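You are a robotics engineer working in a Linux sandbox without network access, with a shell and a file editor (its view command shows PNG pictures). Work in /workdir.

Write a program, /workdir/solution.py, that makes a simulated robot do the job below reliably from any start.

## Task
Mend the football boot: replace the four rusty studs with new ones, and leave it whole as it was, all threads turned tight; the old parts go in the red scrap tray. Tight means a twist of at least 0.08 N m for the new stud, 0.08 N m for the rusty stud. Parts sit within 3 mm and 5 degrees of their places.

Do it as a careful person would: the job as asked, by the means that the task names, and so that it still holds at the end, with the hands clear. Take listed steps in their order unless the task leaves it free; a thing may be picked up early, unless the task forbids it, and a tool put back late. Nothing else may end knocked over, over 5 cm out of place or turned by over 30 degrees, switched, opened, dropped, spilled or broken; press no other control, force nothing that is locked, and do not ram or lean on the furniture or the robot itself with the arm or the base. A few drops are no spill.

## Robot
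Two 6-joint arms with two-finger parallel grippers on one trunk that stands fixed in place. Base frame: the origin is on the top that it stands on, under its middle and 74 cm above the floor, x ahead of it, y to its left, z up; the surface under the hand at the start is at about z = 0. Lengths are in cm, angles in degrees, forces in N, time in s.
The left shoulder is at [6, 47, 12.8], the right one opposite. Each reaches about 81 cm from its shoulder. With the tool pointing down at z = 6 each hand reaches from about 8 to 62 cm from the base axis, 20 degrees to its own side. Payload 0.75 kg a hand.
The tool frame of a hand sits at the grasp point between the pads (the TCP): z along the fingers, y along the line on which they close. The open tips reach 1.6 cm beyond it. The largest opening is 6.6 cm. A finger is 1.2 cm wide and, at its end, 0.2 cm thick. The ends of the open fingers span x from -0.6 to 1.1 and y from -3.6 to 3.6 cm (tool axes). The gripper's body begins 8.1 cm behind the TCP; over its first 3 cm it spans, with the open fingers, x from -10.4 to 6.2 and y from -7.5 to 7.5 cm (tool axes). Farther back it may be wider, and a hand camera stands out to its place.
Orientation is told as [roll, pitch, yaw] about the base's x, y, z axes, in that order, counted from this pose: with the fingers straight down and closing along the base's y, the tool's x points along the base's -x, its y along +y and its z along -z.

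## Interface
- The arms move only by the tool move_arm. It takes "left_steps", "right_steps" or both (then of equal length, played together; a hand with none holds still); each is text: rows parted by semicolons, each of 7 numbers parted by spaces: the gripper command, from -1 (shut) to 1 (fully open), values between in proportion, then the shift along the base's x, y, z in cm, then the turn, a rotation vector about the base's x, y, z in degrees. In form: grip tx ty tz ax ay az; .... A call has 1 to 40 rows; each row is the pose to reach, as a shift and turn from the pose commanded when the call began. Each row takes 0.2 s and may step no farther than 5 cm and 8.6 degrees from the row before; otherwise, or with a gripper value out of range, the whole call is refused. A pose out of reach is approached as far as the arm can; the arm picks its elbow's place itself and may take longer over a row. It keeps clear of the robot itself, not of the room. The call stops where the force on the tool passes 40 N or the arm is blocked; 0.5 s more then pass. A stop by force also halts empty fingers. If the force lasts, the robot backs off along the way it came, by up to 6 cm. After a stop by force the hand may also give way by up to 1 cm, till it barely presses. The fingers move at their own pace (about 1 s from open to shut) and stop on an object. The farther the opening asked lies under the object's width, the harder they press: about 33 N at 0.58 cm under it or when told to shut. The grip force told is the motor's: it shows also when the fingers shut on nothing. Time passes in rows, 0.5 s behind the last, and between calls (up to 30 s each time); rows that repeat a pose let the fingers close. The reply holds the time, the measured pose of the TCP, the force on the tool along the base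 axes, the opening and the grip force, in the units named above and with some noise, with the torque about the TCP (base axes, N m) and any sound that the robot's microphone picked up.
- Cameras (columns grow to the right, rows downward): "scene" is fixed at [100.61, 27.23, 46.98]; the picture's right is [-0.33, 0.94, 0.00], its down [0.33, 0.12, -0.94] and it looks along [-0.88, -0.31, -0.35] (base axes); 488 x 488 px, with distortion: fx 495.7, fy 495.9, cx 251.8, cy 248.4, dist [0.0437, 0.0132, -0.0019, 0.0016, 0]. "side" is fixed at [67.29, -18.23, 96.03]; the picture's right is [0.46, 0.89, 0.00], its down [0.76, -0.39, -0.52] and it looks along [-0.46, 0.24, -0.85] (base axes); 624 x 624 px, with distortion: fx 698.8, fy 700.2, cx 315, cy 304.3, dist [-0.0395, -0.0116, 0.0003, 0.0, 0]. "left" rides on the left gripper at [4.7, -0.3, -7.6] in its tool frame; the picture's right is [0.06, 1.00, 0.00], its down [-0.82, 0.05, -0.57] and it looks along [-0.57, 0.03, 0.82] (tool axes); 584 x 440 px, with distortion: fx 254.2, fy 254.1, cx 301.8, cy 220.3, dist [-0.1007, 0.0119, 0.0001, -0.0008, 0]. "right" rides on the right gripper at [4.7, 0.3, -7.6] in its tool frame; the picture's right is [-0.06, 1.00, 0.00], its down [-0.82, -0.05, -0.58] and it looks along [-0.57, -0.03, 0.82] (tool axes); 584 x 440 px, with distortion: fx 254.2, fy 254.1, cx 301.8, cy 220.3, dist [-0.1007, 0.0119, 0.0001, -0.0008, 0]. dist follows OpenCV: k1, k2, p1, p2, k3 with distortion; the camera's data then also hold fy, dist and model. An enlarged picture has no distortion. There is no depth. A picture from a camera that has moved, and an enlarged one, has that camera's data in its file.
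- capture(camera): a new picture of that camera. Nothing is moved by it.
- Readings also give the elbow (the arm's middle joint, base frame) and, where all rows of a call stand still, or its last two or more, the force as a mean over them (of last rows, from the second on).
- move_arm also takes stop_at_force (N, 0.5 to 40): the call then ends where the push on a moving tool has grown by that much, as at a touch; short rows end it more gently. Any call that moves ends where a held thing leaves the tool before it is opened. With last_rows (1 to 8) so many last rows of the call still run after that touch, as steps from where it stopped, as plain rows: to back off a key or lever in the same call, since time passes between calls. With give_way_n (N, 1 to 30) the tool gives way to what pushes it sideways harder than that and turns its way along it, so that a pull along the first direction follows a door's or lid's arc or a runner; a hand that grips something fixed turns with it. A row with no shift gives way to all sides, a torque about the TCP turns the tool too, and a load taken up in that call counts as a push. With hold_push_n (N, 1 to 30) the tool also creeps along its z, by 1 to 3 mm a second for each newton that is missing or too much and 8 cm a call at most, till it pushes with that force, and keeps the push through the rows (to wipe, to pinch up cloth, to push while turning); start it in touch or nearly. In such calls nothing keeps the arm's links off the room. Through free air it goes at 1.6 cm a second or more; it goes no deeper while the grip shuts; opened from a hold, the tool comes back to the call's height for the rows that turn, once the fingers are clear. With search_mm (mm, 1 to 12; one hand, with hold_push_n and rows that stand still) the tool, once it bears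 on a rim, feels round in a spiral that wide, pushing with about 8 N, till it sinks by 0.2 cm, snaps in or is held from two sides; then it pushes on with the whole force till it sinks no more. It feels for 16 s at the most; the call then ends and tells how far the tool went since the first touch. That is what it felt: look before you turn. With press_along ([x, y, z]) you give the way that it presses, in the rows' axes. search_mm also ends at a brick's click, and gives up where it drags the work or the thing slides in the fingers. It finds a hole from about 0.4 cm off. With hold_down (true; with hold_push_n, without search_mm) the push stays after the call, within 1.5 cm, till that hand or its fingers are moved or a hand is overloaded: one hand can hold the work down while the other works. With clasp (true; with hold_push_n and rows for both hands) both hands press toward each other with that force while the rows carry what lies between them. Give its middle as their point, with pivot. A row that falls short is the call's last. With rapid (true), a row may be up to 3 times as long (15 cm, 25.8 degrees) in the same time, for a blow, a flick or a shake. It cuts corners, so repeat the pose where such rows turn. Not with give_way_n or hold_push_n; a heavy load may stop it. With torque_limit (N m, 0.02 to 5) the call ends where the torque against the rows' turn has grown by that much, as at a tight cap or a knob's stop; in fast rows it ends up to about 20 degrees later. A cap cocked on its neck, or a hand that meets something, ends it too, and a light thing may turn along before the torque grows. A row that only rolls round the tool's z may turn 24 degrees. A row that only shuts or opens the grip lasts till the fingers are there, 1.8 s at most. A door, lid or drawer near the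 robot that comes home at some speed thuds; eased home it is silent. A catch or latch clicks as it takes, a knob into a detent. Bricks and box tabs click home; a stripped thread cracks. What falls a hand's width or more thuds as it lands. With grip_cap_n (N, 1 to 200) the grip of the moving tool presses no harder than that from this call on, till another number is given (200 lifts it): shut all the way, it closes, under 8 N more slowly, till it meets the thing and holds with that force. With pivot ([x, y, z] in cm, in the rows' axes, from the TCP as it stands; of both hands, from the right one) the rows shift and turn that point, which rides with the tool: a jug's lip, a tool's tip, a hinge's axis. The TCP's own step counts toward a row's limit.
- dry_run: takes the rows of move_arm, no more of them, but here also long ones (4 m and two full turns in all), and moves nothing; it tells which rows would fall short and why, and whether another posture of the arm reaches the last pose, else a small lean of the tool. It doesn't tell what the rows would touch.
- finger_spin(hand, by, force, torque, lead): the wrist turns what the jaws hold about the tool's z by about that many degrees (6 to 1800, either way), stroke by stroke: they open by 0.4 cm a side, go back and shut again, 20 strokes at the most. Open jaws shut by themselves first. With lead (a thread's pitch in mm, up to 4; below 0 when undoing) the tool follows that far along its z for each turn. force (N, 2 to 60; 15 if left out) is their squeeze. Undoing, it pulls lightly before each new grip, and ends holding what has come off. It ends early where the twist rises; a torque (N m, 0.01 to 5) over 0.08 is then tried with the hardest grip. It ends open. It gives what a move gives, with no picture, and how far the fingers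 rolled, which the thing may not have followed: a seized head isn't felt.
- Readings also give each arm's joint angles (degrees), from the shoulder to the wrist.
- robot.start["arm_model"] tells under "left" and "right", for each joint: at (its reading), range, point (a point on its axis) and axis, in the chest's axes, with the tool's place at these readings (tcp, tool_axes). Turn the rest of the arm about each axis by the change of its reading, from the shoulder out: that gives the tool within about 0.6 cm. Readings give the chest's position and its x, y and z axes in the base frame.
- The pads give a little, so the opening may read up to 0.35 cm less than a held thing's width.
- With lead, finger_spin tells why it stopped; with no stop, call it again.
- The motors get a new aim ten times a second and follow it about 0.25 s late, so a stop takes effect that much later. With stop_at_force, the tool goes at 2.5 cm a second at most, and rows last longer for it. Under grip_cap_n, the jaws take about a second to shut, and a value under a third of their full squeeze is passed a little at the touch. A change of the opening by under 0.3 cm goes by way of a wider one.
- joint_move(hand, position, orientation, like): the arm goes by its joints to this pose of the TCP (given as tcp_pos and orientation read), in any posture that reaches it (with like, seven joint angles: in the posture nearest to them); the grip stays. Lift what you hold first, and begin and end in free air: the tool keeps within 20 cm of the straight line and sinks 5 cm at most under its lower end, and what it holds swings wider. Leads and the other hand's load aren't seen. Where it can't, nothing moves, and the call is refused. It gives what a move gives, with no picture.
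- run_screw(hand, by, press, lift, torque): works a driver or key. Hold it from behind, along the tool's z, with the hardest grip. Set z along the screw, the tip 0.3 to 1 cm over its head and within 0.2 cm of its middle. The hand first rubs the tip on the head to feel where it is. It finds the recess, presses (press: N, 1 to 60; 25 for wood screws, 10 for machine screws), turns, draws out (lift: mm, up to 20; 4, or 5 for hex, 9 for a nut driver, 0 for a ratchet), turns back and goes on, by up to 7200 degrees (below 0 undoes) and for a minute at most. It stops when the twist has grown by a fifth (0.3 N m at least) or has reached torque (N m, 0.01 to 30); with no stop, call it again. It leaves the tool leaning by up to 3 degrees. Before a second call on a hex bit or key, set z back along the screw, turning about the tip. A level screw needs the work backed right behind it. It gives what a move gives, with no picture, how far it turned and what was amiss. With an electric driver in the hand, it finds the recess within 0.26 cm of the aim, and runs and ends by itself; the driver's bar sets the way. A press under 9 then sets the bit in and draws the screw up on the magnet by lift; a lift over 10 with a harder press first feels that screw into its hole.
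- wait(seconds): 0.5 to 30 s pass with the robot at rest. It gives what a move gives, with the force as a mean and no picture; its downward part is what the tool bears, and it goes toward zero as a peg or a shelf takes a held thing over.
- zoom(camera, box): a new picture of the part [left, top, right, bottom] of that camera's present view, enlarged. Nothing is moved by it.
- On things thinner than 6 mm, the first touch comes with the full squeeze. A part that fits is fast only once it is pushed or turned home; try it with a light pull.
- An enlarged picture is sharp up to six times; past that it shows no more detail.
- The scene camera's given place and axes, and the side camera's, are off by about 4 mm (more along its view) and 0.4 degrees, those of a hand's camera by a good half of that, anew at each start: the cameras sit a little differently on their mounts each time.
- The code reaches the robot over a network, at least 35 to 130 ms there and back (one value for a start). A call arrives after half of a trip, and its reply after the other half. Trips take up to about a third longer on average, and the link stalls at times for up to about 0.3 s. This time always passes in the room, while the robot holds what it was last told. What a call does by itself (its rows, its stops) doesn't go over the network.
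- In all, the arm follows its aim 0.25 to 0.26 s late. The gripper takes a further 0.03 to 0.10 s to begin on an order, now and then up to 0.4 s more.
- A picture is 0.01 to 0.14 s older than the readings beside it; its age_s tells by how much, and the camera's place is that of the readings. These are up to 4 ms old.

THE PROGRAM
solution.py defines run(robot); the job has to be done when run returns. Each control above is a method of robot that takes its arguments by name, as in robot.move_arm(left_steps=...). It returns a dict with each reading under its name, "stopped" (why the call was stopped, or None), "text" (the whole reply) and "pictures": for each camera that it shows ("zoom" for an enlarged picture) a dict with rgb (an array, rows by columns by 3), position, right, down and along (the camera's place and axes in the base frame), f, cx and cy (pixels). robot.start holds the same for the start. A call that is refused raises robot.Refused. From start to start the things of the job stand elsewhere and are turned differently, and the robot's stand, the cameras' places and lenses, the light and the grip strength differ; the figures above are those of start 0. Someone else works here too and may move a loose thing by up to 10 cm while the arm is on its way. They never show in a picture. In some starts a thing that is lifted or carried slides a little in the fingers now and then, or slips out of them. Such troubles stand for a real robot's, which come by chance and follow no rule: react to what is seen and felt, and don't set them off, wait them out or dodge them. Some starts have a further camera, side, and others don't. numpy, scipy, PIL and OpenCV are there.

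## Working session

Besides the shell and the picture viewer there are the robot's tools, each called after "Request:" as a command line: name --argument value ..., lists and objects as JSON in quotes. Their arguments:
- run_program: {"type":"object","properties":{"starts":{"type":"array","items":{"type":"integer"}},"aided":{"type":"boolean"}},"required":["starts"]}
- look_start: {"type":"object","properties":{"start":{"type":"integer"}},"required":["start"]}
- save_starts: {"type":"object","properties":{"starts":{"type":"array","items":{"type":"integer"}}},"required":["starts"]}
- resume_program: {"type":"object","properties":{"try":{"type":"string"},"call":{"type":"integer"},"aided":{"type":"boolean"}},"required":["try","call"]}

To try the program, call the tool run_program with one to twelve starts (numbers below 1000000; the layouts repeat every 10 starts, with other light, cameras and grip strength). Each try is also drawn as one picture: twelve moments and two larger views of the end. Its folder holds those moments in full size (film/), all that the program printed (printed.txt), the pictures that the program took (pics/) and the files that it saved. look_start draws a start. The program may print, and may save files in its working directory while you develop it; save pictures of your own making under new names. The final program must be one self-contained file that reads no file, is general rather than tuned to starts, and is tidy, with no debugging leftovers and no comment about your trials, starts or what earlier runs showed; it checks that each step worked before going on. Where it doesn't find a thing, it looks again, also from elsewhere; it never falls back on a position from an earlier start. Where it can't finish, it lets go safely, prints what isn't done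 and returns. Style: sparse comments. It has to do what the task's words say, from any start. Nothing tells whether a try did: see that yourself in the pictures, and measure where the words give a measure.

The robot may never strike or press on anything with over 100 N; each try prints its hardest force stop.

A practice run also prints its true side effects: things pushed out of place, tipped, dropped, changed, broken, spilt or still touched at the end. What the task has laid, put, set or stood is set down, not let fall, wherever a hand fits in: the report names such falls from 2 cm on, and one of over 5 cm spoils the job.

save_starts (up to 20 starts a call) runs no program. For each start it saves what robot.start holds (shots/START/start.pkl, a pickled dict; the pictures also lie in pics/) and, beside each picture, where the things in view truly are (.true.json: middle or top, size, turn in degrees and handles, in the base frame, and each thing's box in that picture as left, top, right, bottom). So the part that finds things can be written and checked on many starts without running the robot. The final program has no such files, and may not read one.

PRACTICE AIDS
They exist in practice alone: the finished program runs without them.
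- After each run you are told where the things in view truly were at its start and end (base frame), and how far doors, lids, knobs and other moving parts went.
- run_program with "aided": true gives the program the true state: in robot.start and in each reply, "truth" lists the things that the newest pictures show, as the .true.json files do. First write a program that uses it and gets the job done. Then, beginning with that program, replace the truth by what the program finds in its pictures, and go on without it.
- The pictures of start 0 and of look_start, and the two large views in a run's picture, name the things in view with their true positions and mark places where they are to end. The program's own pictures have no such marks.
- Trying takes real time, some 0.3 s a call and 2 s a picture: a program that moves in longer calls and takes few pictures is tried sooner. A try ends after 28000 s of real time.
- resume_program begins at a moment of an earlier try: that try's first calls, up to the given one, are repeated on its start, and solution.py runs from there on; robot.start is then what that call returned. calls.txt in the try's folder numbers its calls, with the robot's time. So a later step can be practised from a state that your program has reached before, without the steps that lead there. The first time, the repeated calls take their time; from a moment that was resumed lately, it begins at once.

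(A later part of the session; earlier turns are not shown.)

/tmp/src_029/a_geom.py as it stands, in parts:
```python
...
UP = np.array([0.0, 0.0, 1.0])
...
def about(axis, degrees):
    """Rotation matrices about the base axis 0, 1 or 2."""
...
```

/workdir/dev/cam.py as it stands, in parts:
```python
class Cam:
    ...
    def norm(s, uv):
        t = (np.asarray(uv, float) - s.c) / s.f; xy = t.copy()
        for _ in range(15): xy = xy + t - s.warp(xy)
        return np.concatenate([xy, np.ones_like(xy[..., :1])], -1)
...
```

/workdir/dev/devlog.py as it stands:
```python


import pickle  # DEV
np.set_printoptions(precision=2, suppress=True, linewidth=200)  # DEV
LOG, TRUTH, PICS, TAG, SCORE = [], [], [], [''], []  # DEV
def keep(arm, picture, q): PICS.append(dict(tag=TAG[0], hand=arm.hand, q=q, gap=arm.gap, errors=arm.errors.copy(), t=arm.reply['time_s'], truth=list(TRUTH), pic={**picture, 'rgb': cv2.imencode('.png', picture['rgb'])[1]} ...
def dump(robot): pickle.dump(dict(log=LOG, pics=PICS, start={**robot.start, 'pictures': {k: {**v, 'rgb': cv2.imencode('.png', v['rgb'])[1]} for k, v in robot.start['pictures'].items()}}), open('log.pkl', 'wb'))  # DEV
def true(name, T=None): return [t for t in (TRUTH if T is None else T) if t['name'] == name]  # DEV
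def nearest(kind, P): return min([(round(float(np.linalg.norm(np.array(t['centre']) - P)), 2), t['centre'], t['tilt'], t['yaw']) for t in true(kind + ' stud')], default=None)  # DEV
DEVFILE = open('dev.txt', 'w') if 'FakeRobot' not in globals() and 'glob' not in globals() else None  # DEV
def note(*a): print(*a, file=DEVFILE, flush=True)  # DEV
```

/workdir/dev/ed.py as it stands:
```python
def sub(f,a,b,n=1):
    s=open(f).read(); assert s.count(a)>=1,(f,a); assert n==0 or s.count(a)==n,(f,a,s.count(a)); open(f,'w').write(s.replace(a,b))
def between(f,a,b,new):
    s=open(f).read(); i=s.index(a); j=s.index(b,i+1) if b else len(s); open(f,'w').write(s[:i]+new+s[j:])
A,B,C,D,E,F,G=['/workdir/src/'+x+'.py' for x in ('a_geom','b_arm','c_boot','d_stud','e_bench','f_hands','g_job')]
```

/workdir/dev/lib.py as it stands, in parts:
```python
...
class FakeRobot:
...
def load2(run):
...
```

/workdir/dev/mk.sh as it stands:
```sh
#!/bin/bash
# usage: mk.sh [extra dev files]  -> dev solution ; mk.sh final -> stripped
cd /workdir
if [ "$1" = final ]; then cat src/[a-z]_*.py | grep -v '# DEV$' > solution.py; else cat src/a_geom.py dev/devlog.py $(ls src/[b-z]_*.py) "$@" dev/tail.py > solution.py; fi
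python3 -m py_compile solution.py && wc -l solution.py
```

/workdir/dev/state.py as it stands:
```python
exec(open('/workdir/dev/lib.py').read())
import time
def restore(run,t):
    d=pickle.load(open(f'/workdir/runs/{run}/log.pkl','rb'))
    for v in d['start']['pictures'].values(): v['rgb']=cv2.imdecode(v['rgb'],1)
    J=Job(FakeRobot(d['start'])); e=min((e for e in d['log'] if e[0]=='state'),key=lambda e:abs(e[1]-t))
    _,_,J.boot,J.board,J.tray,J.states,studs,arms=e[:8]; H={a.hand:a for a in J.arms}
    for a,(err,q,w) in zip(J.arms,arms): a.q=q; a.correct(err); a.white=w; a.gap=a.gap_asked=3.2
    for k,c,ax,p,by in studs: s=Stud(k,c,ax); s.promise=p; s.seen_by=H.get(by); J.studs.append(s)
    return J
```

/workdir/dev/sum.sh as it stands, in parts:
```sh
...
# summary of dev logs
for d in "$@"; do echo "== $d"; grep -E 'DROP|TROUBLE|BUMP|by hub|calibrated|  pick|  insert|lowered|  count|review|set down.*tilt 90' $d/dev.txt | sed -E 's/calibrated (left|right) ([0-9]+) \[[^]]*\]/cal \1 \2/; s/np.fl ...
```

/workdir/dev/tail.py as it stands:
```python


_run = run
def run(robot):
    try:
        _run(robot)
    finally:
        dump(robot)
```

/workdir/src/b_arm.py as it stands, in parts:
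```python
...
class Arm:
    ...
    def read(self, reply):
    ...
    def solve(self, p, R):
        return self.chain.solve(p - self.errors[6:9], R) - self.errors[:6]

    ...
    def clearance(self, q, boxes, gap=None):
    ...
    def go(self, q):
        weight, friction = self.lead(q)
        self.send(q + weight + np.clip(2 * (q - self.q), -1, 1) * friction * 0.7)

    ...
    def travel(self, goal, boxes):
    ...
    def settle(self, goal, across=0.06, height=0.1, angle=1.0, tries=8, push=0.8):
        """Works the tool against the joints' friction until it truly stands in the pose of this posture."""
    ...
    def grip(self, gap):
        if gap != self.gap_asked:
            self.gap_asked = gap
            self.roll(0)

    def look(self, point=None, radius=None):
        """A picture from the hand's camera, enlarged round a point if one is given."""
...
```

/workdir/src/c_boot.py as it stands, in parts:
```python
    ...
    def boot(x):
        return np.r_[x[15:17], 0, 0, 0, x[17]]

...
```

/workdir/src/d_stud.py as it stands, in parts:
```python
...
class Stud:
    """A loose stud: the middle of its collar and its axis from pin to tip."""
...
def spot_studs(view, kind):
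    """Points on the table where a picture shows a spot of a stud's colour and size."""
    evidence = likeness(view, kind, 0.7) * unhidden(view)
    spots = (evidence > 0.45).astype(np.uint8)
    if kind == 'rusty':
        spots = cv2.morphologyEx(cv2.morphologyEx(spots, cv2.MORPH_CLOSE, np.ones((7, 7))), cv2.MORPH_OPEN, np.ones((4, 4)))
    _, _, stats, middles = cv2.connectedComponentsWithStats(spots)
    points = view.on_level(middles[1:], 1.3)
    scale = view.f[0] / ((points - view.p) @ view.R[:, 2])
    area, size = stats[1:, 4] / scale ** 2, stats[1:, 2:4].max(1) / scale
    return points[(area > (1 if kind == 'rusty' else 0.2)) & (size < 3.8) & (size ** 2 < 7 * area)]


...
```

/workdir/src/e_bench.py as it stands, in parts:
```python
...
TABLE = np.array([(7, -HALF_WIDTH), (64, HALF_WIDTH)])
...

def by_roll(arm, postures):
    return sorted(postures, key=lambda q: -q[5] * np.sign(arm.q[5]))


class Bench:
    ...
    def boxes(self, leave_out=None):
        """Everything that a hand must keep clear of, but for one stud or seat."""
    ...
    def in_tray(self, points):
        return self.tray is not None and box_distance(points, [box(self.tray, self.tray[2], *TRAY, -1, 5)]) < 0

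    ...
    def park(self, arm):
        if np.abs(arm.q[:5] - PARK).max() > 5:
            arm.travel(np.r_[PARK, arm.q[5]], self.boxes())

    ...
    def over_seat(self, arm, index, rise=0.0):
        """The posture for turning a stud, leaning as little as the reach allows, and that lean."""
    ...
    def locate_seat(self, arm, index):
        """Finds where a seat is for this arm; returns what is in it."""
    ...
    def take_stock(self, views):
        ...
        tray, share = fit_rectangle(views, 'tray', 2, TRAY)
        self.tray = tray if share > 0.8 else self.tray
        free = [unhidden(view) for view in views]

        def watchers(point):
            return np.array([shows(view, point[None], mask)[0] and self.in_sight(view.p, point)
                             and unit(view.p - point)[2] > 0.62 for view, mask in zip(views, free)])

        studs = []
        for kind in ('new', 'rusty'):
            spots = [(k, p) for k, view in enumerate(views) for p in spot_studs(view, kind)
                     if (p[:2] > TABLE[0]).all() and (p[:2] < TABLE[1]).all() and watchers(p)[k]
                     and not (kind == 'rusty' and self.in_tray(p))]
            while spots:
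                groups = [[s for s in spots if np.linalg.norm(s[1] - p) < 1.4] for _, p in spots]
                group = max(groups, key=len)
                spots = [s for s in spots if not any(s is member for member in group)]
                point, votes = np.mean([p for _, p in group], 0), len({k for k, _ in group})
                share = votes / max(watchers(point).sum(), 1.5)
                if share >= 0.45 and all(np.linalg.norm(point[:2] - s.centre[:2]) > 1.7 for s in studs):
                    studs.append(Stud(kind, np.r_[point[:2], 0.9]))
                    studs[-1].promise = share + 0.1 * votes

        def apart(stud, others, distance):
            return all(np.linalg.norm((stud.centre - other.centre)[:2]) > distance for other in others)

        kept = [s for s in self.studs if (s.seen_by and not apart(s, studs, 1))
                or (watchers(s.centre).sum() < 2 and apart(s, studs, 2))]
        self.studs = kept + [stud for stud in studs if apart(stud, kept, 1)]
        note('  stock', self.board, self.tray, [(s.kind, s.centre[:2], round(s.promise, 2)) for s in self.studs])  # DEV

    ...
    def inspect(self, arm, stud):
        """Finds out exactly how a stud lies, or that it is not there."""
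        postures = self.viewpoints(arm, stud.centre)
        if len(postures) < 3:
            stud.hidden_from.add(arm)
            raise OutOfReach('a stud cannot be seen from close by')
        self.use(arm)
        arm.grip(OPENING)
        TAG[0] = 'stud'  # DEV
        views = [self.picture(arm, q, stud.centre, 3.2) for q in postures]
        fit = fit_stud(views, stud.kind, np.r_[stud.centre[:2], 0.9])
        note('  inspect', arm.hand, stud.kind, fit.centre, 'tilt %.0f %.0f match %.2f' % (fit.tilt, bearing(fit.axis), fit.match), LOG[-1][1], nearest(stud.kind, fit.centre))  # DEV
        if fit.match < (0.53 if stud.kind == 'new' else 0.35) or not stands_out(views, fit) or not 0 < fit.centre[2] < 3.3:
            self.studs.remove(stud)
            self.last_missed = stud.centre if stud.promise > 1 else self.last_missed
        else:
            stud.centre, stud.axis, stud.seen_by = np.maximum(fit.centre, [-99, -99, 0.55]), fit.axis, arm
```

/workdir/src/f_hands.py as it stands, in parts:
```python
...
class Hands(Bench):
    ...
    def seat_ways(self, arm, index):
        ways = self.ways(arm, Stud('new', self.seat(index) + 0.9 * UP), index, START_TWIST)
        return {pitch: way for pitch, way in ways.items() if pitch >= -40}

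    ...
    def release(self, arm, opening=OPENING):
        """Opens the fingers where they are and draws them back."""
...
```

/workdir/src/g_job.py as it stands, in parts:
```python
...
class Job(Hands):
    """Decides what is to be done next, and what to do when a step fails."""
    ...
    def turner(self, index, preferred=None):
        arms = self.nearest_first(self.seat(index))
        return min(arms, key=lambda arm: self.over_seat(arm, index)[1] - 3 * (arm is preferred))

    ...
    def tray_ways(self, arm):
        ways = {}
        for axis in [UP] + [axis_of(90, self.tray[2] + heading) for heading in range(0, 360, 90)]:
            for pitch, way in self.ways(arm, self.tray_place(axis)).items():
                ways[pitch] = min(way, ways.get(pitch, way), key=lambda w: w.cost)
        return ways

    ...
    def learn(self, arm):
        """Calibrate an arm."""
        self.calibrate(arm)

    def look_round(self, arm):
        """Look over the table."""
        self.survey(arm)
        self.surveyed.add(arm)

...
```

View /workdir/v/m.png

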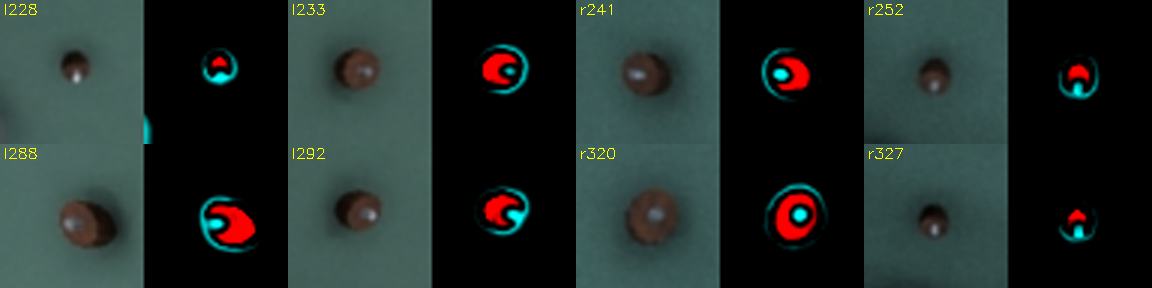

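```bash
cd /workdir && python3 - <<'E'
exec(open('dev/ed.py').read())
between(E,"        studs = []\n        for kind in ('new', 'rusty'):","        def apart(",'''        studs = []
        for kind in ('new', 'rusty'):
            spots = [(k, p) for k, view in enumerate(views) for p in spot_studs(view, kind)
                     if (p[:2] > TABLE[0]).all() and (p[:2] < TABLE[1]).all() and watchers(p)[k]
                     and not (kind == 'rusty' and self.in_tray(p))]
            while spots:
                groups = [[s for s in spots if np.linalg.norm(s[1] - p) < 1.4] for _, p in spots]
                group = max(groups, key=len)
                spots = [s for s in spots if not any(s is member for member in group)]
                point, votes = np.mean([p for _, p in group], 0), len({k for k, _ in group})
                stud, share = Stud(kind, np.r_[point[:2], 0.9]), votes / max(watchers(point).sum(), 1.5)
                if share >= 0.45 and apart(stud, [other for other in studs if other.kind == kind], 1.7):
                    stud.promise = share + 0.1 * votes
                    studs.append(stud)
''')
between(E,"        def apart(","        kept = [","")
sub(E,"def by_roll(",'''def apart(stud, others, distance):
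    return all(np.linalg.norm((stud.centre - other.centre)[:2]) > distance for other in others)


def by_roll(''')
sub(E,"fit.axis, arm\n","fit.axis, arm\n            self.studs = [other for other in self.studs if other.seen_by or apart(other, [stud], 1.4)]\n")
sub(D,"(area > (1 if kind == 'rusty' else 0.2))","(area > (RA if kind == 'rusty' else 0.2))")
E
cat > dev/t44.py <<'E'
exec(open('dev/state.py').read())
tot=collections.Counter()
for run in sys.argv[1:]:
    try: d,arms,V=load2(run)
    except Exception as e: continue
    S=[v for v in V if v.tag=='survey']
    st=[e for e in d['log'] if e[0]=='state']
    for k in range(0,len(S)-6,7):
        vs=S[k:k+7]
        if len({v.hand for v in vs})>1 or vs[-1].t-vs[0].t>60: continue
        if k>=14 and k%21: continue
        e=[e for e in st if e[1]<=vs[0].t][-1]
        T={}
        for v in vs:
            for t in v.truth:
                if t['name'].endswith(' stud') and t['centre'][2]<4: T[(t['name'][:-5],round(t['centre'][0]),round(t['centre'][1]))]=np.array(t['centre'])
        for RA in (1,0.4):
            J=Job(FakeRobot(d['start'])); J.boot,J.board,J.tray=e[2:5]
            J.take_stock(vs)
            for s in J.studs:
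                if s.kind=='rusty':
                    near=[(n[0]) for n,c in T.items() if np.linalg.norm(c[:2]-s.centre[:2])<2.2]
                    tot[RA,'rusty cand',near[0] if near else 'nothing']+=1
            for n,c in T.items():
                side=1 if vs[0].hand=='left' else -1
                if n[0]=='rusty' and not J.in_tray(c) and c[1]*side>-8:
                    ok=any(s.kind=='rusty' and np.linalg.norm(c[:2]-s.centre[:2])<2.2 for s in J.studs); tot[RA,'true rusty',ok]+=1
                    if not ok: print('missed',RA,run,k,n)
            tot[RA,'surveys']+=1
for k in sorted(tot,key=str): print(k,tot[k])
E
time python3 dev/t44.py $(ls runs | grep -E '^0(2[679]|3[123])') 2>&1 | grep -v '^  stock' | tail -40
```

```text
(0.4, 'rusty cand', 'nothing') 14
(0.4, 'rusty cand', 'rusty') 10
(0.4, 'surveys') 166
(0.4, 'true rusty', True) 7
(1, 'rusty cand', 'nothing') 8
(1, 'rusty cand', 'rusty') 10
(1, 'surveys') 166
(1, 'true rusty', True) 7
real	3m14.578s
user	3m13.238s
sys	0m3.192s
```

```bash
cd /workdir && python3 - <<'E'
exec(open('dev/ed.py').read())
sub(D,"(area > (RA if kind == 'rusty' else 0.2))","(area > (0.5 if kind == 'rusty' else 0.2))")
sub(E,"        for kind in ('new', 'rusty'):\n            spots","        for kind in ('rusty', 'new'):\n            spots")
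sub(E,"apart(stud, [other for other in studs if other.kind == kind], 1.7)","apart(stud, studs, 1.7)")
sub(E,"            self.studs = [other for other in self.studs if other.seen_by or apart(other, [stud], 1.4)]\n","")
E
grep -h -E 'inspect|  pick|  insert|lowered' runs/033*/dev.txt | sed 's/np.float64//g; s/array//g' | grep -E 'inspect' | awk '{print}' | grep -E 'match (-|0\.[0-5])' | cut -c1-200; grep -c 'lowered' runs/033*/dev.txt; grep -h 'lowered' runs/033*/dev.txt | grep -v 'lowered 0 0'
```

```text
  inspect left new [44.09 24.44  5.92] tilt 111 118 match -0.28 [(-0.14, 111), (-0.31, 33), (-0.37, 111), (-0.46, 0)] (8.96, [39.2, 30.2, 1.1], 0, -96.0)
  inspect right rusty [16.56 -1.69 -3.7 ] tilt 90 75 match -0.32 [(-0.44, 90), (-0.47, 90), (-0.59, 180), (-0.61, 0)] (8.35, [10.8, -5.6, 0.9], 180, -6.0)
  inspect right rusty [ 36.36 -21.02  -2.73] tilt 90 -63 match -0.89 [(-1.22, 90), (-1.23, 90), (-1.35, 180), (-1.43, 0)] (25.32, [39.9, -3.2, 14.9], 0, -90.0)
  inspect right new [40.98 -9.93 -2.25] tilt 111 100 match -0.38 [(-0.19, 111), (-0.32, 111), (-0.68, 0), (-0.74, 33)] (19.88, [34.0, -3.2, 15.1], 0, -90.0)
  inspect right new [40.31 -7.24  2.8 ] tilt 111 100 match 0.03 [(0.02, 111), (-0.0, 111), (-0.17, 33), (-0.19, 0)] (14.4, [34.0, -3.2, 15.1], 0, -90.0)
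  inspect right rusty [16.05  0.2   1.01] tilt 90 -144 match 0.32 [(0.79, 90), (0.78, 90), (0.62, 0), (0.58, 180)] (6.96, [19.4, 6.3, 0.8], 32, -48.0)
runs/033_start100/dev.txt:4
runs/033_start101/dev.txt:4
runs/033_start102/dev.txt:5
runs/033_start103/dev.txt:4
runs/033_start104/dev.txt:4
runs/033_start105/dev.txt:4
runs/033_start106/dev.txt:4
runs/033_start107/dev.txt:4
runs/033_start108/dev.txt:4
runs/033_start109/dev.txt:4
     lowered 0.28 0 [ 0.01 -0.04  0.34] 1.62 13.1
```

View /workdir/runs/033_start108/film.png

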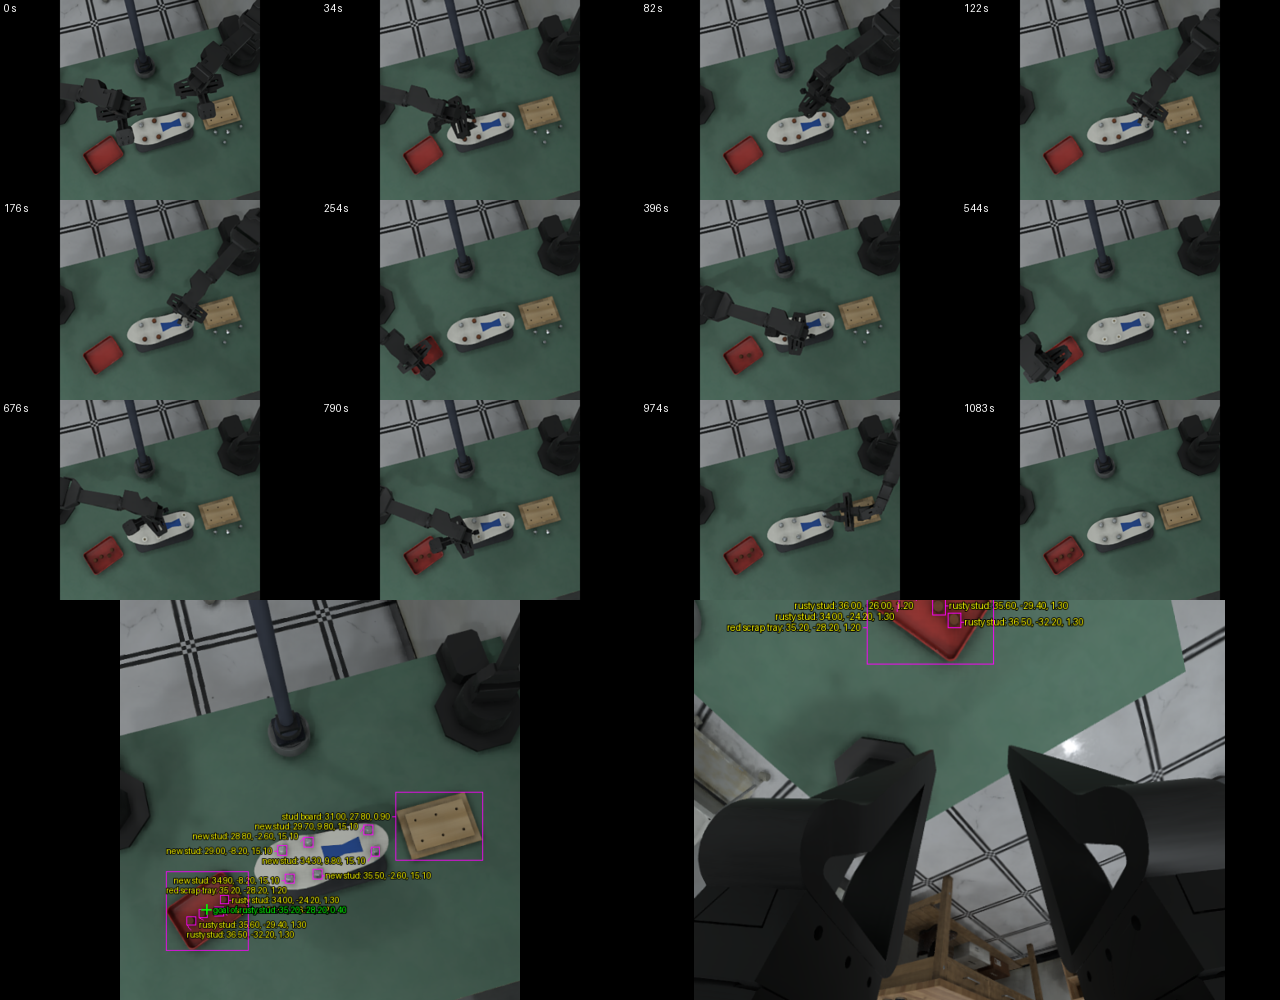

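```bash
cd /workdir && f=$(grep -l '19.4, 6.3, 0.8' runs/033*/dev.txt); echo $f; grep -n -B3 -A12 '16.05  0.2   1.01' $f | sed 's/np.float64//g; s/array//g' | cut -c1-220; grep -h 'inspect \w* rusty' runs/0[23]*/dev.txt | grep -E ', (2[0-9]|3[0-9]|4[0-9]), -?[0-9.]+\)$' | cut -c1-200
```

```text
runs/033_start106/dev.txt
20-  set down left [16.   0.   0.9] tilt 0 lean 0 [0.01 0.05 0.21] 1.61 193.9
21-STEP scrap [1] 196.5
22-       by hub right [ 79.  46.  49.  -1. 100. -74.] [77. 28. 80.  2. 71. 45.] False False
23:  inspect right rusty [16.05  0.2   1.01] tilt 90 -144 match 0.32 [(0.79, 90), (0.78, 90), (0.62, 0), (0.58, 180)] (6.96, [19.4, 6.3, 0.8], 32, -48.0)
24-  stock [30.5  27.75  1.5 ] [ 29.3  -31.95   6.  ] [('new', ([40.98, 22.97]), (1.3)), ('new', ([36.18, 34.2 ]), (1.2)), ('new', ([38.04,  0.48]), (0.6)), ('new', ([41.44,  5.41]), (1.2)), ('new', ([42.59, 13.38]), 0.7
25-  inspect right rusty [18.88  6.37  0.97] tilt 0 0 match 0.87 [(2.4, 0), (2.29, 90), (2.29, 90), (2.23, 180)] (0.55, [19.4, 6.4, 0.8], 32, -48.0)
26-  pick right rusty pitch 5 lean 5 cost 0.9 3.2 shift [-0.03  0.02  0.  ] match 0.93 (0.58, [19.4, 6.4, 0.8], 32, -48.0)
27-     gap 1.8 [0.04 0.12 0.21] 32.8
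28-  tray [ 29.3  -31.95   6.  ] 0.99 [ 29.3  -31.95   6.  ] [([29.8, -32.0, 1.2], -84.0)]
29-  count 0  0
30-  set down right [ 29.45 -33.34   1.3 ] tilt 0 lean 5 [-0.04  0.   -0.01] 1.8 281.4
31-STEP remove [2] 284.1
32-  seat 2 right 2 [31.57 -0.66  0.01  0.12  0.32  0.26] rusty [([32.0, -0.7, 7.3], -90.0)]
33-     hold 2 right gap 1.61 [ 0.03  0.03 -0.03] trim 0.00 [0.8, 0.6, 0.2] 300.2
34-     hold 2 right gap 1.61 [ 0.03 -0.03 -0.02] trim 0.00 [-5.6, -8.5, -1.9] 312.4
35-     hold 2 right gap 1.64 [0.06 0.09 0.18] trim 0.00 [1.1, 4.0, -0.2] 325.1
  inspect right rusty [11.31 -4.27 -9.42] tilt 0 0 match 0.66 [(0.33, 0), (0.33, 90), (0.32, 90), (0.31, 180)] (17.55, [23.0, 3.9, 0.8], 32, -61.0)
  inspect right rusty [23.05  3.08  1.19] tilt 90 -152 match 0.76 [(1.97, 90), (1.96, 0), (1.94, 90), (1.79, 180)] (0.91, [23.0, 3.9, 0.8], 32, -61.0)
  inspect right rusty [ 27.83 -14.51   0.93] tilt 90 128 match 0.81 [(2.06, 90), (2.04, 90), (2.02, 0), (1.86, 180)] (0.35, [27.5, -14.4, 0.9], 38, 96.0)
  inspect right rusty [ 14.   -16.     0.74] tilt 0 0 match 0.76 [(2.07, 0), (2.07, 90), (2.05, 90), (1.9, 180)] (0.23, [13.8, -16.1, 0.8], 33, 3.0)
  inspect right rusty [16.05  0.2   1.01] tilt 90 -144 match 0.32 [(0.79, 90), (0.78, 90), (0.62, 0), (0.58, 180)] (6.96, [19.4, 6.3, 0.8], 32, -48.0)
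  inspect right rusty [18.88  6.37  0.97] tilt 0 0 match 0.87 [(2.4, 0), (2.29, 90), (2.29, 90), (2.23, 180)] (0.55, [19.4, 6.4, 0.8], 32, -48.0)
```

```bash
cd /workdir && cat > dev/t45.py <<'E'
exec(open('dev/state.py').read())
J=restore('033_start100',110)
J.studs=[]
b0,bd,tr=J.boot.copy(),J.board.copy(),J.tray.copy()
for yaw in (0,25,90):
  for dx in (-10,-5,0,5,10):
    for dy in (-10,0,10):
        J.boot=b0+[dx,dy,0,0,0,yaw]; J.board=bd+[dx,dy,0]; J.tray=tr+[dx,dy/2,0]
        J.states=['empty']*6
        row=[]
        for i in range(6):
            arm=J.turner(i); q,lean=J.over_seat(arm,i)
            cl=min(arm.clearance(np.r_[q[:5],r],J.boxes(i),3.2) for r in range(-165,166,30))
            n=[len(J.seat_ways(a,i)) for a in J.arms]
            row.append('%s%2.0f/%4.1f/%2d,%2d'%(arm.hand[0],lean,cl,*n))
        print(yaw,dx,dy,' | '.join(row),[len(J.tray_ways(a)) for a in J.arms])
E
python3 dev/t45.py
```

```text
0 -10 -10 r 0/ 0.8/22,22 | r 0/ 0.8/23,23 | r 0/ 0.8/14,22 | r 0/ 0.8/13,23 | r 0/ 0.8/ 5,23 | r 0/ 0.8/ 4,23 [0, 25]
0 -10 0 l 0/ 0.8/22,15 | l 0/ 0.8/23,17 | r 0/ 0.8/22,22 | r 0/ 0.8/23,23 | r 0/ 0.8/19,22 | r 0/ 0.8/17,23 [0, 55]
0 -10 10 l 0/ 0.8/23, 2 | l 0/ 0.8/23, 2 | l 0/ 0.8/22,20 | l 0/ 0.8/23,20 | l 0/ 0.8/22,22 | l 0/ 0.8/23,23 [7, 55]
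0 -5 -10 r 0/ 0.8/22,22 | r 0/ 0.8/23,22 | r 0/ 0.8/ 9,22 | r 0/ 0.8/ 9,23 | r 0/ 0.8/ 4,23 | r 0/ 0.8/ 4,23 [0, 49]
0 -5 0 l 0/ 0.8/22,14 | l 0/ 0.8/23,15 | r 0/ 0.8/22,22 | r 0/ 0.8/22,23 | r 0/ 0.8/18,22 | r 0/ 0.8/15,23 [0, 55]
0 -5 10 l 0/ 0.8/23, 5 | l 0/ 0.8/23, 1 | l 0/ 0.8/22,19 | l 0/ 0.8/23,16 | l 0/ 0.8/22,22 | l 0/ 0.8/23,22 [6, 55]
0 0 -10 r 0/ 0.8/22,21 | r 2/ 0.7/22,21 | r 0/ 0.8/11,22 | r 0/ 0.8/ 9,23 | r 0/ 0.8/ 6,23 | r 0/ 0.8/ 2,23 [0, 49]
0 0 0 l 0/ 0.8/22,14 | l 0/ 0.8/23,12 | r 0/ 0.8/21,22 | r 0/ 0.8/19,23 | r 0/ 0.8/14,23 | r 0/ 0.8/13,23 [0, 55]
0 0 10 l 0/ 0.8/23, 4 | l 0/ 0.8/23, 0 | l 0/ 0.8/22,17 | l 0/ 0.8/23,14 | l 0/ 0.8/22,22 | l 0/ 0.8/22,20 [2, 55]
0 5 -10 r 3/ 0.7/22,22 | r10/ 0.5/20,19 | r 0/ 0.8/11,23 | r 0/ 0.8/ 6,22 | r 0/ 0.8/ 5,23 | r 0/ 0.8/ 0,23 [0, 49]
0 5 0 l 0/ 0.8/23,13 | l 0/ 0.8/23,10 | r 0/ 0.8/20,23 | r 6/ 0.6/15,19 | r 0/ 0.8/15,23 | r 0/ 0.8/11,23 [0, 55]
0 5 10 l 0/ 0.8/23, 4 | l 0/ 0.8/23, 0 | l 0/ 0.8/23,16 | l 0/ 0.8/22,11 | l 0/ 0.8/23,20 | l 7/ 0.5/19,17 [0, 55]
0 10 -10 r10/ 0.4/19,20 | r17/ 0.2/16,15 | r 0/ 0.8/ 7,23 | r 0/ 0.8/ 1,22 | r 0/ 0.8/ 2,23 | r 0/ 0.8/ 0,23 [0, 49]
0 10 0 l 0/ 0.8/23,10 | l 0/ 0.8/23, 7 | r 4/ 0.7/18,22 | r14/ 0.3/13,17 | r 0/ 0.8/12,23 | r 3/ 0.7/ 8,22 [0, 55]
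0 10 10 l 0/ 0.8/23, 2 | l 0/ 0.8/23, 0 | l 0/ 0.8/23,14 | l 6/ 0.6/21, 9 | l 6/ 0.6/22,18 | l14/ 0.3/17,14 [0, 55]
25 -10 -10 r 0/-2.4/22,22 | r 0/ 0.8/23,22 | r 0/ 0.8/13,23 | r 0/ 0.8/15,22 | r 0/ 0.8/ 6,23 | r 0/ 0.8/ 8,23 [0, 31]
25 -10 0 l 0/-0.8/22,16 | l 0/ 0.8/23,13 | r 0/ 0.8/22,22 | r 0/ 0.8/23,22 | r 0/ 0.8/17,23 | r 0/ 0.8/20,23 [0, 55]
25 -10 10 l 0/ 0.8/23, 6 | l 0/ 0.8/23, 2 | l 0/ 0.8/22,21 | l 0/ 0.8/23,17 | l 0/ 0.8/22,23 | l 0/ 0.8/23,22 [11, 55]
25 -5 -10 r 0/ 0.8/22,20 | r 0/ 0.8/23,22 | r 0/ 0.8/12,22 | r 0/ 0.8/14,22 | r 0/ 0.8/ 2,23 | r 0/ 0.8/ 7,23 [0, 55]
25 -5 0 l 0/ 0.8/22,15 | l 0/ 0.8/23,14 | r 0/ 0.8/21,22 | r 0/ 0.8/22,22 | r 0/ 0.8/16,23 | r 0/ 0.8/18,23 [0, 55]
25 -5 10 l 0/ 0.8/23, 7 | l 0/ 0.8/23, 5 | l 0/ 0.8/22,19 | l 0/ 0.8/23,15 | l 0/ 0.8/22,23 | l 0/ 0.8/23,20 [10, 55]
25 0 -10 r 0/ 0.8/22,20 | r 0/ 0.8/23,21 | r 0/ 0.8/ 8,23 | r 0/ 0.8/11,22 | r 0/ 0.8/ 3,23 | r 0/ 0.8/ 2,23 [0, 55]
25 0 0 l 0/ 0.8/22,16 | l 0/ 0.8/23,14 | r 0/ 0.8/21,22 | r 3/ 0.7/20,21 | r 0/ 0.8/15,23 | r 0/ 0.8/14,23 [0, 55]
25 0 10 l 0/ 0.8/23, 8 | l 0/ 0.8/23, 4 | l 0/ 0.8/23,17 | l 0/ 0.8/23,12 | l 0/ 0.8/23,22 | l 0/ 0.8/23,16 [5, 55]
25 5 -10 r 0/ 0.8/21,21 | r 3/ 0.7/22,21 | r 0/ 0.8/ 9,22 | r 0/ 0.8/ 8,22 | r 0/ 0.8/ 1,23 | r 0/ 0.8/ 0,23 [0, 55]
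25 5 0 l 0/ 0.8/23,14 | l 0/ 0.8/23,12 | r 0/ 0.8/18,23 | r10/ 0.4/17,19 | r 0/ 0.8/13,23 | r 3/ 0.7/11,22 [0, 55]
25 5 10 l 0/ 0.8/23, 7 | l 0/ 0.8/23, 4 | l 0/ 0.8/23,16 | l 0/ 0.8/23, 9 | l 4/ 0.6/22,20 | l 8/ 0.5/20,14 [0, 55]
25 10 -10 r 0/ 0.8/20,23 | r10/ 0.4/19,19 | r 0/ 0.8/ 6,22 | r 0/ 0.8/ 2,22 | r 0/ 0.8/ 0,23 | r 0/ 0.8/ 0,23 [0, 55]
25 10 0 l 0/ 0.8/23,14 | l 0/ 0.8/23, 9 | r 3/ 0.7/16,22 | r18/ 0.2/13,15 | r 0/ 0.8/10,23 | r12/ 0.4/ 7,18 [0, 55]
25 10 10 l 0/ 0.8/23, 5 | l 0/ 0.8/23, 2 | l 0/ 0.8/23,14 | l 3/ 0.7/22, 7 | l12/ 0.4/18,16 | l16/ 0.3/15,11 [0, 55]
90 -10 -10 r 0/-0.6/13,23 | r 0/-4.2/16,19 | r 0/ 0.8/13,22 | r 0/ 0.8/19,22 | r 0/ 0.8/10,23 | r 0/ 0.8/18,23 [0, 55]
90 -10 0 r 0/-4.6/12,14 | l 0/-4.8/14,13 | r 0/ 0.8/22,22 | l 0/ 0.8/22,22 | r 0/ 0.8/22,23 | l 0/ 0.8/23,22 [0, 55]
90 -10 10 l 0/-4.4/16,16 | l 0/-1.7/23,14 | l 0/ 0.8/22,19 | l 0/ 0.8/23,13 | l 0/ 0.8/23,18 | l 0/ 0.8/23,13 [11, 55]
90 -5 -10 r 0/ 0.8/14,22 | r 0/-0.8/19,21 | r 0/ 0.8/10,22 | r 0/ 0.8/18,22 | r 0/ 0.8/ 9,23 | r 0/ 0.8/16,23 [0, 55]
90 -5 0 r 0/-1.4/20,22 | l 0/-1.4/22,21 | r 0/ 0.8/21,22 | l 0/ 0.8/23,21 | r 0/ 0.8/17,23 | l 0/ 0.8/23,19 [0, 55]
90 -5 10 l 0/-1.1/20,21 | l 0/ 0.8/22,15 | l 0/ 0.8/22,18 | l 0/ 0.8/23,11 | l 0/ 0.8/23,16 | l 0/ 0.8/23,10 [10, 55]
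90 0 -10 r 0/ 0.8/13,23 | r 0/ 0.8/19,21 | r 0/ 0.8/ 9,23 | r 0/ 0.8/16,22 | r 0/ 0.8/ 6,23 | r 0/ 0.8/12,22 [0, 55]
90 0 0 r 0/ 0.8/20,22 | l 0/ 0.8/22,21 | r 0/ 0.8/18,22 | l 0/ 0.8/23,19 | r 2/ 0.7/15,22 | l 6/ 0.6/22,17 [0, 55]
90 0 10 l 0/ 0.8/20,19 | l 0/ 0.8/22,14 | l 0/ 0.8/22,15 | l 0/ 0.8/23, 9 | l 0/ 0.8/23,14 | l 0/ 0.8/23, 7 [4, 55]
90 5 -10 r 0/ 0.8/13,22 | r 0/ 0.8/17,21 | r 0/ 0.8/ 6,23 | r 0/ 0.8/13,22 | r 0/ 0.8/ 3,23 | r 3/ 0.7/ 8,21 [0, 55]
90 5 0 r 0/ 0.8/21,22 | l 0/ 0.8/22,21 | r 1/ 0.7/15,21 | l 3/ 0.7/22,17 | r10/ 0.4/13,19 | l14/ 0.3/18,13 [0, 55]
90 5 10 l 0/ 0.8/21,19 | l 0/ 0.8/22,13 | l 0/ 0.8/22,13 | l 0/ 0.8/23, 7 | l 6/ 0.6/21,11 | l 0/ 0.8/23, 4 [0, 55]
90 10 -10 r 0/ 0.8/11,23 | r 0/ 0.8/15,23 | r 0/ 0.8/ 3,23 | r 3/ 0.7/ 9,21 | r 2/ 0.7/ 2,22 | r12/ 0.4/ 5,17 [0, 55]
90 10 0 r 0/ 0.8/20,22 | l 0/ 0.8/22,20 | r 9/ 0.5/12,20 | l11/ 0.4/18,13 | r19/ 0.2/ 9,15 | l22/ 0.1/13,10 [0, 55]
90 10 10 l 0/ 0.8/23,16 | l 0/ 0.8/23,11 | l 5/ 0.6/21,11 | l 0/ 0.8/23, 3 | l14/ 0.3/17, 7 | l 4/ 0.6/22, 2 [0, 55]
```

```bash
cd /workdir && cat > dev/x_push.py <<'E'

MOVES = {0: (-5, -4, 12), 2: (3, -6, -8), 3: (-6, 2, -20), 5: (8, 1, 15), 7: (-3, 0, 40), 9: (5, -3, 0)}
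_inner = run
def run(robot):
    job = Job(robot)
    arm = job.arms[1]
    job.learn(arm)
    job.look_round(arm)
    key = min(((29.2, -26.3, 0), (28.7, -24.5, 2), (28.4, -26.9, 3), (35.5, -29.8, 5), (32, -33.3, 7), (36.2, -24.4, 9)), key=lambda t: np.hypot(*(job.tray[:2] - t[:2])))[2]
    dx, dy, yaw = MOVES[key]
    job.locate_seat(arm, 2)
    q = job.over_seat(arm, 2)[0]; q[5] = 0
    arm.travel(np.r_[job.over_seat(arm, 2, 2.5)[0][:5], 0], job.boxes(2)); arm.go(q); arm.settle(q); arm.grip(0)
    p, R = arm.p, arm.R
    for t in np.linspace(0, 1, 17)[1:]:
        with contextlib.suppress(Trouble):
            arm.go(arm.solve(p + t * np.array([dx, dy, 0.2]), about(2, t * yaw) @ R))
    job.release(arm)
    job.boot = None
    arm.go(arm.solve(arm.p + 6 * UP, arm.R))
    job.park(arm); arm.grip(6.6)
    arm.look()
    note('PUSHED', key, MOVES[key])
    class Later:
        start = {**robot.start, **{k: v for k, v in arm.reply.items() if k != 'pictures'}}
        def __getattr__(self, name): return getattr(robot, name)
    _inner(Later())
E
dev/mk.sh dev/x_push.py
```

```text
1852 solution.py
```

Request:
run_program --starts '[110,112,113,115,117]' --aided true

```text
start 110: the program ran to its end; ended at 1169 s after 912 calls; force stops 2, the hardest at 40 N; side effects: none; picture: runs/034_start110/film.png
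truly, at the start (base frame, cm): new stud middle [20.9, 24.9, 1.1], turned 39.0 degrees; new stud middle [34.3, 9.8, 15.1], turned -90.0 degrees; new stud middle [38.3, 25.2, 1.1], turned -61.0 degrees; new stud middle [37.7, 16.6, 1.1], turned -144.0 degrees; new stud middle [29.0, -8.2, 15.1], turned -90.0 degrees; new stud middle [40.6, 32.3, 1.1], turned 68.0 degrees; rusty stud middle [29.7, 9.8, 14.9], turned -90.0 degrees; rusty stud middle [28.8, -2.6, 14.9], turned -90.0 degrees; rusty stud middle [35.5, -2.6, 14.9], turned -90.0 degrees; rusty stud middle [34.9, -8.2, 14.9], turned -90.0 degrees; scrap top [29.2, -26.3, 0.4], turned -83.0 degrees; football boot middle [32.0, -0.7, 7.3], turned -90.0 degrees; stud board middle [31.0, 27.8, 0.9], turned -90.0 degrees; red scrap tray middle [29.2, -26.3, 1.2], turned -83.0 degrees
truly, at the end (base frame, cm): new stud middle [28.8, -2.6, 15.1], turned -84.0 degrees; new stud middle [34.3, 9.8, 15.1], turned -90.0 degrees; new stud middle [35.5, -2.6, 15.1], turned -62.0 degrees; new stud middle [34.9, -8.2, 15.1], turned -143.0 degrees; new stud middle [29.0, -8.2, 15.1], turned -90.0 degrees; new stud middle [29.7, 9.8, 15.1], turned -39.0 degrees; rusty stud middle [29.5, -27.5, 1.3], turned -121.0 degrees; rusty stud middle [29.1, -24.7, 1.3], turned 11.0 degrees; rusty stud middle [30.1, -30.2, 1.3], turned -16.0 degrees; rusty stud middle [29.0, -22.0, 1.3], turned 179.0 degrees; scrap top [29.3, -26.3, 0.4], turned -83.0 degrees; stud board middle [31.0, 27.8, 0.9], turned -90.0 degrees; red scrap tray middle [29.3, -26.3, 1.2], turned -83.0 degrees
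The boot is mended.

start 112: the program ran to its end; ended at 1263 s after 967 calls; force stops 3, the hardest at 40 N; side effects: none; picture: runs/034_start112/film.png
truly, at the start (base frame, cm): new stud middle [39.2, 30.2, 1.1], turned -96.0 degrees; new stud middle [34.3, 9.8, 15.1], turned -90.0 degrees; new stud middle [44.8, 3.6, 1.1], turned 135.0 degrees; new stud middle [43.1, 24.1, 1.1], turned 146.0 degrees; new stud middle [29.0, -8.2, 15.1], turned -90.0 degrees; new stud middle [35.2, 39.8, 1.1], turned -97.0 degrees; rusty stud middle [29.7, 9.8, 14.9], turned -90.0 degrees; rusty stud middle [28.8, -2.6, 14.9], turned -90.0 degrees; rusty stud middle [35.5, -2.6, 14.9], turned -90.0 degrees; rusty stud middle [34.9, -8.2, 14.9], turned -90.0 degrees; scrap top [28.7, -24.5, 0.4], turned -89.0 degrees; football boot middle [32.0, -0.7, 7.3], turned -90.0 degrees; red scrap tray middle [28.7, -24.5, 1.2], turned -89.0 degrees; stud board middle [31.0, 27.8, 0.9], turned -90.0 degrees
truly, at the end (base frame, cm): new stud middle [28.7, -2.7, 15.1], turned 97.0 degrees; new stud middle [34.2, 9.7, 15.1], turned -89.0 degrees; new stud middle [34.9, -8.3, 15.1], turned 111.0 degrees; new stud middle [29.6, 9.7, 15.1], turned 33.0 degrees; new stud middle [29.0, -8.3, 15.1], turned -89.0 degrees; new stud middle [35.4, -2.7, 15.1], turned 91.0 degrees; rusty stud middle [28.7, -25.6, 1.3], turned -45.0 degrees; rusty stud middle [28.6, -22.9, 1.3], turned 176.0 degrees; rusty stud middle [29.1, -28.4, 1.3], turned -19.0 degrees; rusty stud middle [28.6, -20.1, 1.3], turned -33.0 degrees; scrap top [28.8, -24.4, 0.4], turned -89.0 degrees; stud board middle [31.0, 27.8, 0.9], turned -90.0 degrees; red scrap tray middle [28.8, -24.4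, 1.2], turned -89.0 degrees
Set a new stud into an empty socket. Not yet: the stud is no longer where it was seen.
The boot is mended.

start 113: the program ran to its end; ended at 1171 s after 903 calls; force stops 0; side effects: none; picture: runs/034_start113/film.png
truly, at the start (base frame, cm): new stud middle [39.2, 40.7, 1.1], turned -119.0 degrees; new stud middle [34.3, 9.8, 15.1], turned -90.0 degrees; new stud middle [35.5, 17.2, 1.1], turned 30.0 degrees; new stud middle [39.0, 18.4, 1.1], turned -176.0 degrees; new stud middle [29.0, -8.2, 15.1], turned -90.0 degrees; new stud middle [44.3, -6.2, 1.1], turned -15.0 degrees; rusty stud middle [29.7, 9.8, 14.9], turned -90.0 degrees; rusty stud middle [28.8, -2.6, 14.9], turned -90.0 degrees; rusty stud middle [35.5, -2.6, 14.9], turned -90.0 degrees; rusty stud middle [34.9, -8.2, 14.9], turned -90.0 degrees; scrap top [28.4, -26.9, 0.4], turned -79.0 degrees; football boot middle [32.0, -0.7, 7.3], turned -90.0 degrees; red scrap tray middle [28.4, -26.9, 1.2], turned -79.0 degrees; stud board middle [31.0, 27.8, 0.9], turned -90.0 degrees
truly, at the end (base frame, cm): new stud middle [25.9, -2.0, 15.1], turned 73.0 degrees; new stud middle [33.8, 9.0, 15.1], turned -102.0 degrees; new stud middle [32.5, -3.4, 15.1], turned -59.0 degrees; new stud middle [29.3, 9.9, 15.1], turned 30.0 degrees; new stud middle [25.0, -7.6, 15.1], turned -102.0 degrees; new stud middle [30.8, -8.8, 15.1], turned -78.0 degrees; rusty stud middle [28.8, -28.3, 1.3], turned -124.0 degrees; rusty stud middle [28.3, -25.6, 1.3], turned 177.0 degrees; rusty stud middle [29.3, -31.1, 1.3], turned -11.0 degrees; rusty stud middle [27.7, -22.9, 1.3], turned -171.0 degrees; scrap top [28.5, -26.9, 0.4], turned -79.0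 degrees; stud board middle [31.0, 27.8, 0.9], turned -90.0 degrees; red scrap tray middle [28.5, -26.9, 1.2], turned -79.0 degrees
The boot is mended.

start 115: the program crashed; ended at 81 s after 87 calls; force stops 4, the hardest at 40 N; side effects: none; picture: runs/034_start115/film.png
truly, at the start (base frame, cm): new stud middle [37.0, 41.4, 1.1], turned -39.0 degrees; new stud middle [34.3, 9.8, 15.1], turned -90.0 degrees; new stud middle [18.7, 33.1, 1.1], turned 178.0 degrees; new stud middle [50.0, 26.2, 0.9], turned 169.0 degrees; new stud middle [29.0, -8.2, 15.1], turned -90.0 degrees; new stud middle [43.5, 5.3, 1.1], turned -18.0 degrees; rusty stud middle [29.7, 9.8, 14.9], turned -90.0 degrees; rusty stud middle [28.8, -2.6, 14.9], turned -90.0 degrees; rusty stud middle [35.5, -2.6, 14.9], turned -90.0 degrees; rusty stud middle [34.9, -8.2, 14.9], turned -90.0 degrees; scrap top [35.5, -29.8, 0.4], turned -97.0 degrees; football boot middle [32.0, -0.7, 7.3], turned -90.0 degrees; stud board middle [41.0, 29.3, 0.9], turned -95.0 degrees; red scrap tray middle [35.5, -29.8, 1.2], turned -97.0 degrees
truly, at the end (base frame, cm): new stud middle [37.0, 41.4, 1.1], turned -39.0 degrees; new stud middle [34.6, 10.0, 15.1], turned -90.0 degrees; new stud middle [18.7, 33.1, 1.1], turned 178.0 degrees; new stud middle [50.0, 26.2, 0.9], turned 169.0 degrees; new stud middle [29.3, -8.1, 15.1], turned -90.0 degrees; new stud middle [43.5, 5.3, 1.1], turned -18.0 degrees; rusty stud middle [30.0, 9.9, 14.9], turned -90.0 degrees; rusty stud middle [29.1, -2.5, 14.9], turned -90.0 degrees; rusty stud middle [35.8, -2.4, 14.9], turned -90.0 degrees; rusty stud middle [35.2, -8.0, 14.9], turned -90.0 degrees; scrap top [35.5, -29.8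, 0.4], turned -97.0 degrees; football boot middle [32.3, -0.6, 7.3], turned -90.0 degrees; red scrap tray middle [35.5, -29.8, 1.2], turned -97.0 degrees; stud board middle [41.0, 29.3, 0.9], turned -95.0 degrees
  r = _umath_linalg.det(a, signature=signature)
Traceback (most recent call last):
  File "solution.py", line 1850, in run
    _run(robot)
    ~~~~^^^^^^^
  File "solution.py", line 1837, in run
    arm.go(arm.solve(arm.p + 6 * UP, arm.R))
    ~~~~~~^^^^^^^^^^^^^^^^^^^^^^^^^^^^^^^^^^
  File "solution.py", line 283, in go
    self.send(q + weight + np.clip(2 * (q - self.q), -1, 1) * friction * 0.7)
    ~~~~~~~~~^^^^^^^^^^^^^^^^^^^^^^^^^^^^^^^^^^^^^^^^^^^^^^^^^^^^^^^^^^^^^^^^
  File "solution.py", line 272, in send
    self.jump(q)
    ~~~~~~~~~^^^
  File "solution.py", line 244, in jump
    angles = Rotation.from_matrix(R @ TOOL_DOWN).as_euler('xyz', degrees=True)
             ~~~~~~~~~~~~~~~~~~~~^^^^^^^^^^^^^^^
  File "scipy/spatial/transform/_rotation.pyx", line 1159, in scipy.spatial.transform._rotation.Rotation.from_matrix
numpy.linalg.LinAlgError: SVD did not converge

start 117: the program ran to its end; ended at 1191 s after 909 calls; force stops 0; side effects: none; picture: runs/034_start117/film.png
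truly, at the start (base frame, cm): new stud middle [42.9, 35.4, 1.1], turned 155.0 degrees; new stud middle [34.3, 9.8, 15.1], turned -90.0 degrees; new stud middle [35.2, 41.8, 1.1], turned -53.0 degrees; new stud middle [40.5, 16.9, 1.1], turned 142.0 degrees; new stud middle [29.0, -8.2, 15.1], turned -90.0 degrees; new stud middle [45.4, 8.7, 1.1], turned 70.0 degrees; rusty stud middle [29.7, 9.8, 14.9], turned -90.0 degrees; rusty stud middle [28.8, -2.6, 14.9], turned -90.0 degrees; rusty stud middle [35.5, -2.6, 14.9], turned -90.0 degrees; rusty stud middle [34.9, -8.2, 14.9], turned -90.0 degrees; scrap top [32.0, -33.3, 0.4], turned -112.0 degrees; football boot middle [32.0, -0.7, 7.3], turned -90.0 degrees; stud board middle [31.0, 27.8, 0.9], turned -90.0 degrees; red scrap tray middle [32.0, -33.3, 1.2], turned -112.0 degrees
truly, at the end (base frame, cm): new stud middle [28.6, -2.5, 15.1], turned 2.0 degrees; new stud middle [34.3, 9.8, 15.1], turned -90.0 degrees; new stud middle [29.7, 9.9, 15.1], turned -178.0 degrees; new stud middle [34.7, -8.2, 15.1], turned 153.0 degrees; new stud middle [28.8, -8.1, 15.1], turned -90.0 degrees; new stud middle [35.3, -2.6, 15.1], turned 84.0 degrees; rusty stud middle [31.7, -34.6, 1.3], turned -152.0 degrees; rusty stud middle [32.6, -32.1, 1.3], turned -76.0 degrees; rusty stud middle [30.7, -37.2, 1.3], turned -46.0 degrees; rusty stud middle [33.9, -29.4, 1.3], turned -47.0 degrees; scrap top [32.2, -33.2, 0.4], turned -112.0 degrees; red scrap tray middle [32.2, -33.2, 1.2], turned -112.0 degrees; stud board middle [31.0, 27.8, 0.9], turned -90.0 degrees
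The boot is mended.
```

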